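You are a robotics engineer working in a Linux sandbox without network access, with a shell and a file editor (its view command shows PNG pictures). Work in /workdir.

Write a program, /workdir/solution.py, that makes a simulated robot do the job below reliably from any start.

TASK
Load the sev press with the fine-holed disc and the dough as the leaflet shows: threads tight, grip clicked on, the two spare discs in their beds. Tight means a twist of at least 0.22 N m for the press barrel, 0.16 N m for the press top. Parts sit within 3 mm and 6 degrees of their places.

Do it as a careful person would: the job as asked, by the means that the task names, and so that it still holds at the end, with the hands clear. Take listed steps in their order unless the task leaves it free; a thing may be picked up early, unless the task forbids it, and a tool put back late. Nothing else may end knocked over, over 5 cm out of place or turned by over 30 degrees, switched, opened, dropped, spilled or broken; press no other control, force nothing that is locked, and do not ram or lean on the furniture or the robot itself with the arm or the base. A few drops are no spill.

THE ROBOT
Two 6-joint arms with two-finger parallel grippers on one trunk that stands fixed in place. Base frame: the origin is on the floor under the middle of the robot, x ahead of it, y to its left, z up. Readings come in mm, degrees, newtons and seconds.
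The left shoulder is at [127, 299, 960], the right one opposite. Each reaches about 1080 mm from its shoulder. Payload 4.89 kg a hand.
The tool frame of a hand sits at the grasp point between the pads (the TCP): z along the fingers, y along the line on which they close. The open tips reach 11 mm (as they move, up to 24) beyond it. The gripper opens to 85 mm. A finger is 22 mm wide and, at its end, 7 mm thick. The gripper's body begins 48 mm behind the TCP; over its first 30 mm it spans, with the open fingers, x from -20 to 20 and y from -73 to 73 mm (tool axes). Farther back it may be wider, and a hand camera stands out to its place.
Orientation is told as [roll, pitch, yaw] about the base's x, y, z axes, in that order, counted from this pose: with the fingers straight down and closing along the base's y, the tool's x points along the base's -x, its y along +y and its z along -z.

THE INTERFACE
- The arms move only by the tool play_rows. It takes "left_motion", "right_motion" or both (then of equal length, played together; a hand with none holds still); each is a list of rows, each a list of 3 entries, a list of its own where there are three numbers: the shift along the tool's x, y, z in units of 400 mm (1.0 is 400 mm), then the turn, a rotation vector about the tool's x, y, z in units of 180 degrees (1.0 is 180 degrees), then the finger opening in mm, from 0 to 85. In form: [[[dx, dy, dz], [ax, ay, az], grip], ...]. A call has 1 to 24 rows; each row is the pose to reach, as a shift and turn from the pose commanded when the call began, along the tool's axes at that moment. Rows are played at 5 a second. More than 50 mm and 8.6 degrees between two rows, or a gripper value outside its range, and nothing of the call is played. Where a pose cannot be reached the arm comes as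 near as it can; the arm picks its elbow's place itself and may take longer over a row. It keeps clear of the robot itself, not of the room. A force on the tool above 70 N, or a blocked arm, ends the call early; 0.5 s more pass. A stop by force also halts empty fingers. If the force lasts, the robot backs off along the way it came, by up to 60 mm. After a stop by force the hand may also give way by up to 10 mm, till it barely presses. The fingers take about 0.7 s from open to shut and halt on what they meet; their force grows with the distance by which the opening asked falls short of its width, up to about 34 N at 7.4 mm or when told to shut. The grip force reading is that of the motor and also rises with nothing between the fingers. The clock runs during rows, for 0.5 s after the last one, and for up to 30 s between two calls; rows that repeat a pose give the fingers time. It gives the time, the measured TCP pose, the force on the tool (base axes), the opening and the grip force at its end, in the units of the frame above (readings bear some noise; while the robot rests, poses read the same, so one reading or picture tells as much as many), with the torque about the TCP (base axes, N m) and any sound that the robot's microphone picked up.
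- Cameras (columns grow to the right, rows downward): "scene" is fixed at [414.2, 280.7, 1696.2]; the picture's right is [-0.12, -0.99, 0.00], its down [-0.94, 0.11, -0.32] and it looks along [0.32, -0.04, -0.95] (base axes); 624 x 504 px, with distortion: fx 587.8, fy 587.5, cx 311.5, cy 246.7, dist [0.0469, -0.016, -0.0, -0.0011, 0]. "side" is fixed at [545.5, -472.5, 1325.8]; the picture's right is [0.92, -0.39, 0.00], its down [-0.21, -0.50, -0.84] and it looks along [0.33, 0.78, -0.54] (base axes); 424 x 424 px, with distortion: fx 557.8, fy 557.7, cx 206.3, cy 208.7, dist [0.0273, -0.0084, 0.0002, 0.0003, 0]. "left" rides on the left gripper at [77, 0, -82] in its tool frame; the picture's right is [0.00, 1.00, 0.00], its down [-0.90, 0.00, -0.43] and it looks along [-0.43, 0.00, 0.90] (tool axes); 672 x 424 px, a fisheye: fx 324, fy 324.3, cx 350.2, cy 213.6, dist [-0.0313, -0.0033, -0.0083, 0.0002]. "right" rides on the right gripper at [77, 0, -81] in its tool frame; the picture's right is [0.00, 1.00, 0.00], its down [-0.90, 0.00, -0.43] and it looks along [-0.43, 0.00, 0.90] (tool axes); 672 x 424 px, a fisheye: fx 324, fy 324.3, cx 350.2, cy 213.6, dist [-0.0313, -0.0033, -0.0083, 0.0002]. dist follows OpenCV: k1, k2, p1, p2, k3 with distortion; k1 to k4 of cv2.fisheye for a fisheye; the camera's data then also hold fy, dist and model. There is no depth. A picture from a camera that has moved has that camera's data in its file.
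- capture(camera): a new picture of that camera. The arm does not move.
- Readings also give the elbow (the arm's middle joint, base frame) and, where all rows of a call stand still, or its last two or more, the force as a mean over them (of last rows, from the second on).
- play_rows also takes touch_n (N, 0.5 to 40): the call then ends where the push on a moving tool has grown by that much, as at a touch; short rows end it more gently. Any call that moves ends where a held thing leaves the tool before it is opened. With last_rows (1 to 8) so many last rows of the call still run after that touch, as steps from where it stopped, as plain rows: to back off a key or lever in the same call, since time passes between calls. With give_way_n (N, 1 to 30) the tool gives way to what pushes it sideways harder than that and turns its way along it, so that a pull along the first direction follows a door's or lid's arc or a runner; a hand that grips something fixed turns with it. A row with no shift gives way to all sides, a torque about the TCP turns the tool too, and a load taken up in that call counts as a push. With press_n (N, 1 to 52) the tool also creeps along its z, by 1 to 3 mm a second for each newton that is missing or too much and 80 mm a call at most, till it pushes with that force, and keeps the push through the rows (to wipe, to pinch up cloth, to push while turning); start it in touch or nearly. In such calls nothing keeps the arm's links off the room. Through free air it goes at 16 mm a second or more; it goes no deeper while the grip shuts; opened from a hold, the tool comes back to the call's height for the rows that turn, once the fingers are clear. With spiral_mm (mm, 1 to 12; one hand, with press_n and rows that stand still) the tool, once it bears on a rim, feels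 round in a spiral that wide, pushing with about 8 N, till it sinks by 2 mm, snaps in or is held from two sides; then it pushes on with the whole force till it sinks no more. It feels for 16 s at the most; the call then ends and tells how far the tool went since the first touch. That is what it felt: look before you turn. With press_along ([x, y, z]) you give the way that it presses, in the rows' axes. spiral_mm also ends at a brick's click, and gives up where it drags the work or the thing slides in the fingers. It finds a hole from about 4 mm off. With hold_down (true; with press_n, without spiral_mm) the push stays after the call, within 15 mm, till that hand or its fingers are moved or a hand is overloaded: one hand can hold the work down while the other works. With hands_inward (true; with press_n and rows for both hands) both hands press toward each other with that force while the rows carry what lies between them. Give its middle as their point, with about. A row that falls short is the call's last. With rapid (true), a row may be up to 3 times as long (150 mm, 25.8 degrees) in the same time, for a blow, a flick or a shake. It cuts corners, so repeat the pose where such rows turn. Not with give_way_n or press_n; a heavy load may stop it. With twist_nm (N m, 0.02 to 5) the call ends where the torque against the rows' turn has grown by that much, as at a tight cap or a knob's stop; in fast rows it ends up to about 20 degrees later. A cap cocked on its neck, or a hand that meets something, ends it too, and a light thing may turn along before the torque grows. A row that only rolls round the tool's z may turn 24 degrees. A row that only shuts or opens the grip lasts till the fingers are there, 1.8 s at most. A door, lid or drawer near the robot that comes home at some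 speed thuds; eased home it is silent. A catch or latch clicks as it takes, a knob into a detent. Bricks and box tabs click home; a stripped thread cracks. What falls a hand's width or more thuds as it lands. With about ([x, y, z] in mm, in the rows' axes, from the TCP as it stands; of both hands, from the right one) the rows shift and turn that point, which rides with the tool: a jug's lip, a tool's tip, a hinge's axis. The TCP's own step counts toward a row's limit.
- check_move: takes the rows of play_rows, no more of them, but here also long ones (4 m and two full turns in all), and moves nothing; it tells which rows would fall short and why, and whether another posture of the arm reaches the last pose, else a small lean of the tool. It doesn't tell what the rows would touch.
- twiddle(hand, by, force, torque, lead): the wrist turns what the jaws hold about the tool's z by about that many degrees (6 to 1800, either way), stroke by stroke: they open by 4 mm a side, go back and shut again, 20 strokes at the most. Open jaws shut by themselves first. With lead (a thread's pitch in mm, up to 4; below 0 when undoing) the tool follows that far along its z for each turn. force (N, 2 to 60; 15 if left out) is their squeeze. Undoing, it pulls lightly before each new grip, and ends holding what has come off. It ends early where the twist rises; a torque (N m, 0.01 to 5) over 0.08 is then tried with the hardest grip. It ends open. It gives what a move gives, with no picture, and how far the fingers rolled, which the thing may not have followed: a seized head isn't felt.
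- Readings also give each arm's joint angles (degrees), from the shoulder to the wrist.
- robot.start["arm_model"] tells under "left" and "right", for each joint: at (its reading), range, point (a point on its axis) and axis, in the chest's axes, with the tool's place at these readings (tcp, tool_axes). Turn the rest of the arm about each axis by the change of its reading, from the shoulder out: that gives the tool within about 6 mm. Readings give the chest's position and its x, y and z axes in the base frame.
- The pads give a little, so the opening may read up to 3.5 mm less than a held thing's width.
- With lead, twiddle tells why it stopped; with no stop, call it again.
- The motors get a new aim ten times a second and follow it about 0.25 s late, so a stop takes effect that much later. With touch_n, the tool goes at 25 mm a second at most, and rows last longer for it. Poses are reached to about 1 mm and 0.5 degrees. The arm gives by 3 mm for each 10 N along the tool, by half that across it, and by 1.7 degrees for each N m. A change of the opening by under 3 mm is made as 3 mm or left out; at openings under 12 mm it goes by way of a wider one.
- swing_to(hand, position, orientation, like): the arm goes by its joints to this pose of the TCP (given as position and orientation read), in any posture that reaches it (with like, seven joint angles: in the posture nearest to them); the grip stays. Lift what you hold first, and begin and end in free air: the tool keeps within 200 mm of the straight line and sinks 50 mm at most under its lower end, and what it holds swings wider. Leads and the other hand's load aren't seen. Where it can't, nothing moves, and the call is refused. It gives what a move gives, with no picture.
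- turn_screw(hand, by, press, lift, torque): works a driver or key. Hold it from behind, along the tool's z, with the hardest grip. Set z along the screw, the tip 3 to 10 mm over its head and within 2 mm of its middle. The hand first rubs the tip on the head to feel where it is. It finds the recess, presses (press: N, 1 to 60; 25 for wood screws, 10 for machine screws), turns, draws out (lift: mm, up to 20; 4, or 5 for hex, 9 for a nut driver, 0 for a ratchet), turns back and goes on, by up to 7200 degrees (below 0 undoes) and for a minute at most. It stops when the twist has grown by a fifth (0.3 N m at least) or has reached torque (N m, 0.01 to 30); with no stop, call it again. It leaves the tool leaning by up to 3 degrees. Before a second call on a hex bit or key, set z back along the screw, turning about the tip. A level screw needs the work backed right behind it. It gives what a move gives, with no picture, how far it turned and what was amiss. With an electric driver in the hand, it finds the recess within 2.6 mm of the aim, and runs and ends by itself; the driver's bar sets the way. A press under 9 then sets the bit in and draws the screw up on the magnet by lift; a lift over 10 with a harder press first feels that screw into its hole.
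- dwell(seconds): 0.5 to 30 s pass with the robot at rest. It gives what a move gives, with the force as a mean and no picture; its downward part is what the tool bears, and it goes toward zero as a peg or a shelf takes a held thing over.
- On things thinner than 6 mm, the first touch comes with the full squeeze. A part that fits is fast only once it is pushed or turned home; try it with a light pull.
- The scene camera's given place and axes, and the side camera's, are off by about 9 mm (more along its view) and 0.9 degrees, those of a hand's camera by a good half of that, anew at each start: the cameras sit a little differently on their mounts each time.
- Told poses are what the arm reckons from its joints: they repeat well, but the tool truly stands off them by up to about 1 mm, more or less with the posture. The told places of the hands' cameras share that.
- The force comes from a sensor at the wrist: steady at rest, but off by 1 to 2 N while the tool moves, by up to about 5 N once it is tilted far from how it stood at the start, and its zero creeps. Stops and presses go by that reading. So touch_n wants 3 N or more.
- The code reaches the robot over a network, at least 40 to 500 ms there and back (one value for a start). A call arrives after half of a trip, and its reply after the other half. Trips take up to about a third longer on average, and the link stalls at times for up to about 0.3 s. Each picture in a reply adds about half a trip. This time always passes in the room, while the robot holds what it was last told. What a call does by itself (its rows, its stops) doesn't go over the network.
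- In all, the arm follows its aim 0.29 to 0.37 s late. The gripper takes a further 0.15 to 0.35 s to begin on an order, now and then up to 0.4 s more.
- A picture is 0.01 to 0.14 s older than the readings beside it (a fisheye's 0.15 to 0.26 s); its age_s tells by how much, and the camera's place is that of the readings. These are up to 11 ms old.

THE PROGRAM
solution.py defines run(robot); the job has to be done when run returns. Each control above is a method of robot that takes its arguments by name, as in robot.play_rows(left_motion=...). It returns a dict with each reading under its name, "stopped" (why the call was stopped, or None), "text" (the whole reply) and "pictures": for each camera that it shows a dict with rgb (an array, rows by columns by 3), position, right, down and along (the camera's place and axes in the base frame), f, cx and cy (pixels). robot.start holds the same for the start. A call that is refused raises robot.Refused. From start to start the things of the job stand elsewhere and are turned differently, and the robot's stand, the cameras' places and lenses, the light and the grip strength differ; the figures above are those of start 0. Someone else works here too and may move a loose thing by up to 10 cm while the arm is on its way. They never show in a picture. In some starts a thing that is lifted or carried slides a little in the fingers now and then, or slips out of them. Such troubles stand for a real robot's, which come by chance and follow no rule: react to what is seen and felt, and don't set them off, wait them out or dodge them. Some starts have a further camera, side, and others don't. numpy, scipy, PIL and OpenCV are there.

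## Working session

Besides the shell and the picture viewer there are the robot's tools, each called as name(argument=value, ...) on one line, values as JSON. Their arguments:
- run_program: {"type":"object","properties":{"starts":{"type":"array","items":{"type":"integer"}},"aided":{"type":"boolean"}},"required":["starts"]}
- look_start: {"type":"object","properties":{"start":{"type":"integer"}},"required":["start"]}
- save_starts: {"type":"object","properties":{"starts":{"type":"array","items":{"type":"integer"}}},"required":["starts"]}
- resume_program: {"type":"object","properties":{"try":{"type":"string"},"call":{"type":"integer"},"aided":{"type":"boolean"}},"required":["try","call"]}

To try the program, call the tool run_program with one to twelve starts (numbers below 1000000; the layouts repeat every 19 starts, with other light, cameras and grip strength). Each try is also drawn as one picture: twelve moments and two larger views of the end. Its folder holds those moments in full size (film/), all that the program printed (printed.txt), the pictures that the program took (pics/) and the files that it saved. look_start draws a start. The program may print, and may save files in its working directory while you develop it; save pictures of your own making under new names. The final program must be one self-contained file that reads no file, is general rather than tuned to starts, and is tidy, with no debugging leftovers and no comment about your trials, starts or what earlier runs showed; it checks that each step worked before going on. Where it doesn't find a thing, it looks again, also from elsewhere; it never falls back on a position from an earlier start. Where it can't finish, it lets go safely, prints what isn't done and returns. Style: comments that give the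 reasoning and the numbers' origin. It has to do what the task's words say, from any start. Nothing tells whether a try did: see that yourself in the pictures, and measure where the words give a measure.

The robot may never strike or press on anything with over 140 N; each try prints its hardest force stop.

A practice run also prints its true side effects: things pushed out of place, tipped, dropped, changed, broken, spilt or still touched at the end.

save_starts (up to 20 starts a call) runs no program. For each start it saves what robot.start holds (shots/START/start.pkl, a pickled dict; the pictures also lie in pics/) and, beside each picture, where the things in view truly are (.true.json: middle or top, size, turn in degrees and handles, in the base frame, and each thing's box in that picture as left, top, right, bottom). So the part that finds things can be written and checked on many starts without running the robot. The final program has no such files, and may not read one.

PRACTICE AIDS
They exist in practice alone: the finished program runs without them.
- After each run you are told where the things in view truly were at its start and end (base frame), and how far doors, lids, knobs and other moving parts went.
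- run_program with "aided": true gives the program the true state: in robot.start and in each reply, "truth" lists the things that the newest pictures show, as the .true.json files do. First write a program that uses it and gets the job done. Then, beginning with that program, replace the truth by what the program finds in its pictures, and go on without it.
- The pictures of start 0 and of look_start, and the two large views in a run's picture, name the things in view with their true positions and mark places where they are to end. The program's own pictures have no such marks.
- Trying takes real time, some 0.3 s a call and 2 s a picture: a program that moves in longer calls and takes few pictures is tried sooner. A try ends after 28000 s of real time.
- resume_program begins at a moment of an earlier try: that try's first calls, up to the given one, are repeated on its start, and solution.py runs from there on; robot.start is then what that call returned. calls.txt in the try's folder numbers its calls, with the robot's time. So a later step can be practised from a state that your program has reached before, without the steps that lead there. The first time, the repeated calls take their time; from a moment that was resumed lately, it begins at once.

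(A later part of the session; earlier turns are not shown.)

```bash
cd /workdir && ls src dev && wc -l src/*.py
```

```text
dev:
base0.py
build.sh
dbg.py
drop.py
e1.py
e10.py
e11.py
e2.py
e3.py
e4.py
e5.py
e6.py
e7.py
e8.py
e9.py
ed.py
ev.py
exp.sh
last.sh
lg.py
lib.py
mont.py
rs.py
t1.py
t2.py
t3.py
t4.py
t5.py
t6.py
t7.py
t8.py
trace.py
vis0.py
x.sh
x1.py
x2.py
x3.py
x4.py
x5.py
x6.py
xbase.py
y1.py
y2.py

src:
a_head.py
b_parts.py
c_view.py
d_find.py
e_hand.py
f_scene.py
g_work.py
h_job.py
  146 src/a_head.py
   68 src/b_parts.py
  202 src/c_view.py
  184 src/d_find.py
   86 src/e_hand.py
  177 src/f_scene.py
  448 src/g_work.py
  308 src/h_job.py
 1619 total
```

```bash
cd /workdir && cat src/a_*.py src/b_*.py src/c_*.py
```

```text
"""Loads the sev press as its leaflet shows.

The left hand calibrates its camera on the stand, finds every part by fitting the part's shape to the
edges in its pictures, and looks again before each grasp and after each step. The right hand only
holds the plunger's rod while the grip is clicked on.
Lengths are in mm, angles in degrees, forces in N, all in the base frame unless said otherwise.
"""
import contextlib
import copy
import itertools
from collections import namedtuple

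import cv2
import numpy as np
from scipy import ndimage
from scipy.optimize import least_squares
from scipy.spatial import cKDTree
from scipy.spatial.transform import Rotation


class Trouble(Exception):
    """A step did not go as planned."""


class StandMoved(Trouble):
    """The stand has to be found again."""


# ---------------------------------------------------------------- poses

UP = np.array([0.0, 0.0, 1.0])


def vec(*values):
    return np.array(values, float)


def norm(v):
    return np.linalg.norm(v, axis=-1)


def unit(v):
    return v / (norm(v)[..., None] + 1e-12)


def turn(rotvec):
    return Rotation.from_rotvec(rotvec, degrees=True).as_matrix()


def turn_between(a, b):
    """The rotation vector, in the axes a, that takes a to b."""
    return Rotation.from_matrix(a.T @ b).as_rotvec(degrees=True)


def wrap(angle, period=360.0):
    return (angle + period / 2) % period - period / 2


class Pose(namedtuple("Pose", "p R")):
    """A place and its axes (the columns of R)."""

    def of(self, points):
        return np.asarray(points, float) @ self.R.T + self.p

    def into(self, points):
        return (np.asarray(points, float) - self.p) @ self.R

    def __matmul__(self, other):
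        return Pose(self.of(other.p), self.R @ other.R)

    def inverse(self):
        return Pose(-self.p @ self.R, self.R.T)

    def shifted(self, shift):
        return Pose(self.p + shift, self.R)

    def raised(self, height):
        return self.shifted(height * UP)

    def at_height(self, z):
        return self.raised(z - self.p[2])

    def spun(self, angle):
        return Pose(self.p, turn(angle * UP) @ self.R)

    @property
    def yaw(self):
        return np.degrees(np.arctan2(-self.R[0, 1], self.R[1, 1]))

    @property
    def tilt(self):
        return np.degrees(np.arccos(np.clip(self.R[2, 2], -1, 1)))

    @property
    def heading(self):
        """The way that the z axis leans."""
        return np.degrees(np.arctan2(self.R[1, 2], self.R[0, 2]))

    @property
    def tipping(self):
        """The least turn that takes the vertical to the z axis."""
        return turn(self.tilt * unit(np.cross(UP, self.R[:, 2])))


def upright(p, yaw=0.0):
    return Pose(np.array(p, float), turn(yaw * UP))


def line(a, b, step, sweep=8.0):
    """Poses from a to b, at most `step` mm and `sweep` degrees apart. Yaw goes the way that the wrist
    can: never through 180."""
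    lean_a, lean_b = a.spun(-a.yaw).R, b.spun(-b.yaw).R
    lean, yaw = turn_between(lean_a, lean_b), b.yaw - a.yaw
    count = int(max(norm(b.p - a.p) / step, np.hypot(norm(lean), yaw) / sweep)) + 1
    return [Pose(a.p + t * (b.p - a.p), lean_a @ turn(t * lean)).spun(a.yaw + t * yaw)
            for t in np.linspace(0, 1, count + 1)]


FINGERS_DOWN = np.diag([-1.0, 1.0, -1.0])


def tool_axes(yaw, lean=0.0):
    """Fingers down; with a positive lean they point away from the camera's side of the hand."""
    return turn(yaw * UP) @ turn(vec(0, -lean, 0)) @ FINGERS_DOWN


def tip_reach(opening):
    """How far the tips stand beyond the TCP: they swing on 57 mm links, from 11 (open) to 24."""
    return np.sqrt(57.1 ** 2 - (opening / 2 - 4.9) ** 2) - 32.5


def hand_boxes(opening):
    """Fingers, links and body of the gripper as (low corner, high corner) in the tool's axes."""
    half, tip = opening / 2, tip_reach(opening)
    one_side = [((-11, half, tip - 16), (11, half + 9, tip)),
                ((-11, half, tip - 38), (11, half + 16, tip - 16)),
                ((-20, half + 2, tip - 62), (20, half + 32, tip - 36)),
                ((-20, 0, -85), (20, 73, tip - 62))]
    other_side = [((a[0], -b[1], a[2]), (b[0], -a[1], b[2])) for a, b in one_side]
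    return np.array(one_side + other_side + [((-38, -42, -150), (38, 42, -68))], float)


def corners(boxes):
    return np.array([list(itertools.product(*box.T)) for box in boxes])


# ---------------------------------------------------------------- the parts' shapes

def circle(radius, z, x=0.0, y=0.0, corners=48):
    a = np.arange(corners) * 2 * np.pi / corners
    return np.c_[x + radius * np.cos(a), y + radius * np.sin(a), np.full(corners, float(z))]


def hexagon(across_flats, z, x=0.0):
    return circle(across_flats / np.sqrt(3), z, x, corners=6)


def lathe(*profile):
    """A convex round solid from (radius, height) pairs."""
    return np.vstack([circle(radius, z) for radius, z in profile])


def slab(length, width, heights, corner):
    return np.vstack([circle(corner, z, i * (length / 2 - corner), j * (width / 2 - corner), 16)
                      for z in heights for i in (-1, 1) for j in (-1, 1)])


def on_leaflet(across, up):
    """Points of the leaflet's face, which leans back by 35 degrees from its foot."""
    return np.array([(a, u, 0.0) for a in across for u in up]) @ turn(vec(55, 0, 0)).T + 2 * UP


# A part's origin is the middle of its underside. It is a union of convex solids, whose outline
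# shows in a picture, with recesses (rim, depth) whose edges show too. A turn by `period` about its
# axis leaves it the same; that is 0 if it is round. Sizes are the kit's own.
Part = namedtuple("Part", "name solids recesses period", defaults=((), 0))

TABLE_HEIGHT = 740.0  # nominal; it is measured along with the camera's mount
STAND_LENGTH, STAND_WIDTH, STAND_HEIGHT, POCKET_DEPTH, BED_DEPTH = 214.0, 96.0, 28.0, 7.0, 4.0
POCKET_X, BED_X = -62.0, {"star": 6.0, "slotted": 68.0}
DISC_HEIGHT, BOARD_HEIGHT, POST_HEIGHT = 2.4, 10.0, 20.0  # the discs come on the posts of a board
RING_HEIGHT, LIP_HEIGHT = 18.4, 3.4
BARREL_HEIGHT, DOUGH_HEIGHT, PLUNGER_HEIGHT, TOP_HEIGHT, GRIP_HEIGHT = 105.0, 60.0, 110.0, 26.0, 38.0

STAND = Part("stand", [slab(STAND_LENGTH, STAND_WIDTH, (0, STAND_HEIGHT), 8)],
             [(hexagon(58.7, STAND_HEIGHT - 0.4, POCKET_X), POCKET_DEPTH - 1.4)]
             + [(circle(25.9, STAND_HEIGHT - 0.4, x), BED_DEPTH - 0.6) for x in BED_X.values()], 360)
DISCS = {kind: Part(f"{kind} disc", [circle(24.6, DISC_HEIGHT)], (), period)
         for kind, period in (("star", 60), ("slotted", 180), ("fine-holed", 0))}
RING = Part("ring", [np.vstack([hexagon(57, 0), hexagon(57, 9)]), lathe((28.3, 9), (28.3, RING_HEIGHT))],
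            [(circle(20, LIP_HEIGHT), LIP_HEIGHT)], 60)
BARREL = Part("barrel", [lathe((24.7, 0), (24.7, BARREL_HEIGHT))], [(circle(22.3, z), 0) for z in (0, BARREL_HEIGHT)])
DOUGH = Part("dough", [lathe((17, 0), (19.5, 4.5), (20.3, 30), (19.5, 57.5), (15.5, DOUGH_HEIGHT))])
SQUEEZED_DOUGH = DOUGH._replace(solids=[DOUGH.solids[0] * (1, 0.87, 1)])
PLUNGER = Part("plunger", [lathe((21.5, 0), (21.5, 6)), lathe((6, 6), (6, 108), (4.5, PLUNGER_HEIGHT))])
TOP = Part("top", [lathe((28.8, 0), (28.8, 12), (27.8, 15)), lathe((11, 13), (11, TOP_HEIGHT))],
           [(circle(6.8, TOP_HEIGHT - 0.5), 0)])
GRIP = Part("grip", [lathe((13.7, 0), (13.7, 14)),
                     lathe((13.7, 14), (21, 21), (21, 29), (18, 34), (12, 37), (4, GRIP_HEIGHT))])
# The leaflet is as white as the table, so it is found by the dark plan in its lower right corner.
LEAFLET = Part("leaflet", [on_leaflet((-70, 70), (15, 76))], (), 360)
LEAFLET_FACE = on_leaflet(np.arange(-340, 85, 12), np.arange(0, 325, 12))


def body(part):
    return np.vstack(part.solids)


def above(part, height):
    """What shows of a part that is sunk in a seat up to this height."""
    return part._replace(solids=[np.maximum(solid, (-np.inf, -np.inf, height))
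                                 for solid in part.solids if solid[:, 2].max() > height])


# ---------------------------------------------------------------- pictures and shape fitting

def sample(image, pixels, how=cv2.INTER_LINEAR):
    pixels = pixels.astype(np.float32)
    return cv2.remap(image, pixels[..., 0], pixels[..., 1], how)


class View:
    """One picture with its camera. `mount` corrects the told pose: a shift and a turn in the camera's
    axes, then a shift in the base's. A camera's pictures share it, so a calibration reaches them all."""

    def __init__(self, picture, mount):
        axes = np.array([picture["right"], picture["down"], picture["along"]], float).T
        self.told = Pose(vec(*picture["position"]), Rotation.from_matrix(axes).as_matrix())
        self.mount = mount
        self.focal = vec(picture["f"], picture.get("fy", picture["f"]))
        self.centre = vec(picture["cx"], picture["cy"])
        self.dist = np.array(picture.get("dist", np.zeros(5)), float)
        self.fisheye = picture.get("model") == "fisheye"
        self.rgb = cv2.GaussianBlur(np.asarray(picture["rgb"], np.float32), (0, 0), 0.7)
        self.usable = np.zeros(self.rgb.shape[:2], np.float32)
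        self.usable[4:-4, 4:-4] = 1
        if self.fisheye:  # the lens's image circle ends about 60 degrees off its axis
            rows, columns = np.indices(self.usable.shape)
            self.usable[np.hypot(columns - self.centre[0], rows - self.centre[1]) > self.focal[0]] = 0
        # Every part is redder than it is blue, measured against the white table: the picture's bright pixels.
        colours = self.rgb[self.usable > 0]
        ranked = colours[np.argsort(colours.sum(1))]
        red, green, blue = np.moveaxis(self.rgb / np.median(ranked[len(ranked) * 6 // 10:], 0), -1, 0)
        self.warmth, self.yellowness = (red - blue) / (red + 0.1), (green - blue) / (green + 0.1)

    @property
    def camera(self):
        return self.told.shifted(self.mount[6:]) @ Pose(self.mount[:3], turn(self.mount[3:6]))

    def project(self, points):
        x, y, z = np.moveaxis(self.camera.into(points), -1, 0)
        k = self.dist
        if self.fisheye:
            r = np.hypot(x, y) + 1e-9
            t = np.minimum(np.arctan2(r, z), 1.4)
            scale = t * np.polyval([k[3], k[2], k[1], k[0], 1], t * t) / r
            u, v = x * scale, y * scale
        else:
            x, y = np.clip(x / z, -1.2, 1.2), np.clip(y / z, -1.2, 1.2)
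            r2 = x * x + y * y
            scale = np.polyval([k[4], k[1], k[0], 1], r2)
            u = x * scale + 2 * k[2] * x * y + k[3] * (r2 + 2 * x * x)
            v = y * scale + k[2] * (r2 + 2 * y * y) + 2 * k[3] * x * y
        return np.stack([u, v], -1) * self.focal + self.centre

    def hide(self, solid, margin=5):
        """Ignore the pixels that a convex solid covers."""
        hull = cv2.convexHull(np.round(self.project(solid)).astype(np.int32))
        cv2.fillConvexPoly(self.usable, hull, 0)
        cv2.polylines(self.usable, [hull], True, 0, 2 * margin)

    def outline(self, part, pose, spacing=2.5):
        """Points of the part's visible edges, `spacing` pixels apart, and their outward normals
        in the picture."""
        eye = self.camera.p
        ahead = unit(pose.p - eye)
        across = unit(np.cross(self.camera.R[:, 1], ahead))
        pinhole = Pose(eye, np.c_[across, np.cross(ahead, across), ahead])

        def flat(points):  # a pinhole view, in which straight edges stay straight
            q = pinhole.into(points)
            return q[:, :2] / q[:, 2:] * self.focal[0]

        def trace(loop):
            loop = np.vstack([loop, loop[:1]])
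            length = np.r_[0, np.cumsum(norm(np.diff(flat(loop), axis=0)))]
            marks = np.arange(spacing / 2, length[-1] - 0.1, spacing)
            return [np.stack([np.interp(marks + d, length, c) for c in loop.T], 1) for d in (0, 0.1)]

        solids = [pose.of(solid) for solid in part.solids]
        loops = [s[cv2.convexHull(flat(s).astype(np.float32), returnPoints=False)[:, 0]] for s in solids]
        pairs = []
        for loop in loops:
            points, onward = trace(loop)
            for other in (flat(o).astype(np.float32) for o in loops if o is not loop):
                shows = np.array([cv2.pointPolygonTest(other, tuple(q), True) < -0.5 for q in flat(points)], bool)
                points, onward = points[shows], onward[shows]
            pairs.append((points, onward))
        for rim, depth in part.recesses:
            if (pose.into(eye)[2] < rim[0, 2]) == (rim[0, 2] > 0):  # it opens away from the camera
                continue
            # Where the recess's wall faces the camera, the clear edge is the one at the wall's foot.
            points, onward = trace(pose.of(rim))
            faces = np.sum(np.cross(pose.R[:, 2], onward - points) * (eye - points), 1) > 0
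            sink = np.outer(faces, depth * pose.R[:, 2])
            pairs.append((points - sink, onward - sink))
        points, onward = (np.vstack(column) for column in zip(*pairs))
        along = unit(self.project(onward) - self.project(points))
        return points, np.c_[along[:, 1], -along[:, 0]]

    def nearest_edges(self, pixels, normals, reach):
        """Along each normal, the offset of the strongest colour step within reach, and its height."""
        offsets = np.arange(-reach - 0.75, reach + 0.76, 0.25)
        profile = sample(self.rgb, pixels[:, None] + offsets[:, None] * normals[:, None], cv2.INTER_CUBIC)
        step = norm(profile[:, 4:] - profile[:, :-4])
        before, here, after = step[:, :-2], step[:, 1:-1], step[:, 2:]
        peaks = here * ((here >= before) & (here > after))
        best = np.argmax(peaks * np.exp(-0.5 * (offsets[3:-3] / reach) ** 2), 1)
        a, b, c, height = (x[np.arange(len(best)), best] for x in (before, here, after, peaks))
        return offsets[3:-3][best] + 0.125 * np.clip((c - a) / (2 * b - a - c + 1e-6), -1, 1), height


# Which of a pose's six freedoms (shift x, y, z, turn x, y, z) a fit may use.
SLIDE, SLIDE_SPIN, SHIFT, SHIFT_SPIN = (np.eye(6)[axes] for axes in ([0, 1], [0, 1, 5], [0, 1, 2], [0, 1, 2, 5]))


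def fit(views, part, pose, freedoms, reaches=(5, 3, 2, 2), calibrate=False):
    """Moves the pose, and with `calibrate` the camera's mount, till the part's edges lie on the
    pictures' edges. Gives the pose and the share of visible edge points that match within a pixel."""
    count, match = len(freedoms), 0.0
    for reach in reaches:
        slopes, misses, visible = [], [], 0
        for view in views:
            points, normals = view.outline(part, pose)
            pixels = view.project(points)
            miss, height = view.nearest_edges(pixels, normals, reach)
            shows = sample(view.usable, pixels[None])[0] > 0.99
            visible += shows.sum()
            keep = shows & (height > 5)  # grey levels per pixel: above the cameras' grain
            slope = np.stack([np.sum((view.project(points + 0.1 * e) - pixels) * normals, 1) * 10
                              for e in np.eye(3)], 1)
            columns = np.c_[slope, np.radians(np.cross(points - pose.p, slope))] @ freedoms.T
            if calibrate:
                eye, axes = view.camera
                columns = np.c_[columns, -slope @ axes, -np.radians(np.cross(points - eye, slope)) @ axes]
            slopes.append(columns[keep])
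            misses.append(miss[keep])
        slopes, misses = np.vstack(slopes), np.concatenate(misses)
        if len(misses) < 10:
            return pose, 0.0
        step = np.zeros(slopes.shape[1])
        for scale in np.geomspace(reach, max(0.5, reach / 5), 6):  # ever harder on stray edges
            weighted = slopes.T / (1 + ((misses - slopes @ step) / scale) ** 2)
            step = np.linalg.solve(weighted @ slopes + 0.05 * np.eye(len(step)), weighted @ misses)
        change = step[:count] @ freedoms
        pose = Pose(pose.p + change[:3], turn(change[3:]) @ pose.R)
        if calibrate:
            views[0].mount[:6] += step[count:]
        match = np.sum(np.abs(misses - slopes @ step) < 1) / visible
    return pose, match


def search(views, part, poses, radius, pitch=1.5, ways=np.eye(3)[:2]):
    """Of the poses, each shifted along these ways by up to `radius`, the one whose edges match best."""
    steps = np.arange(-(radius // pitch), radius // pitch + 1) * pitch
    shifts = np.array([s for s in itertools.product(steps, repeat=len(ways)) if norm(s) <= radius]) @ ways
    scores = np.zeros((len(poses), len(shifts)))
    for view, (index, pose) in itertools.product(views, enumerate(poses)):
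        points, normals = view.outline(part, pose, 5)
        pixels = view.project(points + shifts[:, None])
        half = max(1.2, 0.7 * pitch * view.focal[0] / norm(pose.p - view.camera.p))
        step = norm(sample(view.rgb, pixels + half * normals) - sample(view.rgb, pixels - half * normals))
        # Steps count up to 40 grey levels, so that a whole outline beats a piece of a stark one.
        scores[index] += np.where(sample(view.usable, pixels) > 0.99, np.minimum(step, 40), 15).mean(1)
    index, shift = np.unravel_index(scores.argmax(), scores.shape)
    return poses[index].shifted(shifts[shift])


def disc_pattern(kind):
    """The edges of a disc's openings, drawn at 4 pixels a mm round the picture's middle."""
    if kind == "star":
        shapes = [circle(1, 0, corners=12)[:, :2] * np.tile([5.0, 11.5], 6)[:, None]]
    elif kind == "slotted":
        shapes = [vec((-x, y - 1.2), (x, y - 1.2), (x, y + 1.2), (-x, y + 1.2))
                  for x, y in ((12, -10), (16, 0), (12, 10))]
    else:
        shapes = [circle(0.9, 0, x, y, 8)[:, :2]
                  for n in range(5) for x, y, _ in circle(4.5 * n, 0, corners=max(1, 6 * n))]
    drawing = np.zeros((169, 169), np.uint8)
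    cv2.fillPoly(drawing, [np.round((s * 4 + 84) * 16).astype(np.int32) for s in shapes], 255, cv2.LINE_AA, 4)
    return edge_strength(cv2.GaussianBlur(drawing.astype(np.float32), (0, 0), 1.5))


def edge_strength(image):
    squares = sum(cv2.Sobel(image, cv2.CV_32F, *order) ** 2 for order in ((1, 0), (0, 1)))
    return np.sqrt(np.atleast_3d(squares).sum(2)) / 8


def read_disc(view, pose):
    """Which disc lies at the pose: the part, its pose turned like its pattern, and the likeness."""
    x, y = np.meshgrid(*[np.arange(-84, 85) / 4] * 2)
    pixels = view.project(pose.of(np.stack([x, y, np.full_like(x, DISC_HEIGHT - 0.5)], -1)))
    inside = (np.hypot(x, y) < 20.5) & (sample(view.usable, pixels) > 0.99)
    if inside.sum() < 5000:  # a quarter of the face
        return None, pose, 0.0
    seen = np.sqrt(edge_strength(sample(view.rgb, pixels))[inside])
    guesses = []
    for kind, disc in DISCS.items():
        pattern, period = np.sqrt(disc_pattern(kind)), disc.period or 60
        for angle in range(-period // 2, period // 2):
            turned = cv2.warpAffine(pattern, cv2.getRotationMatrix2D((84, 84), -angle, 1), (169, 169))
            guesses.append((np.corrcoef(seen, turned[inside])[0, 1], kind, angle))
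    likeness, kind, angle = max(guesses)
    return DISCS[kind], pose @ upright((0, 0, 0), angle), likeness
```

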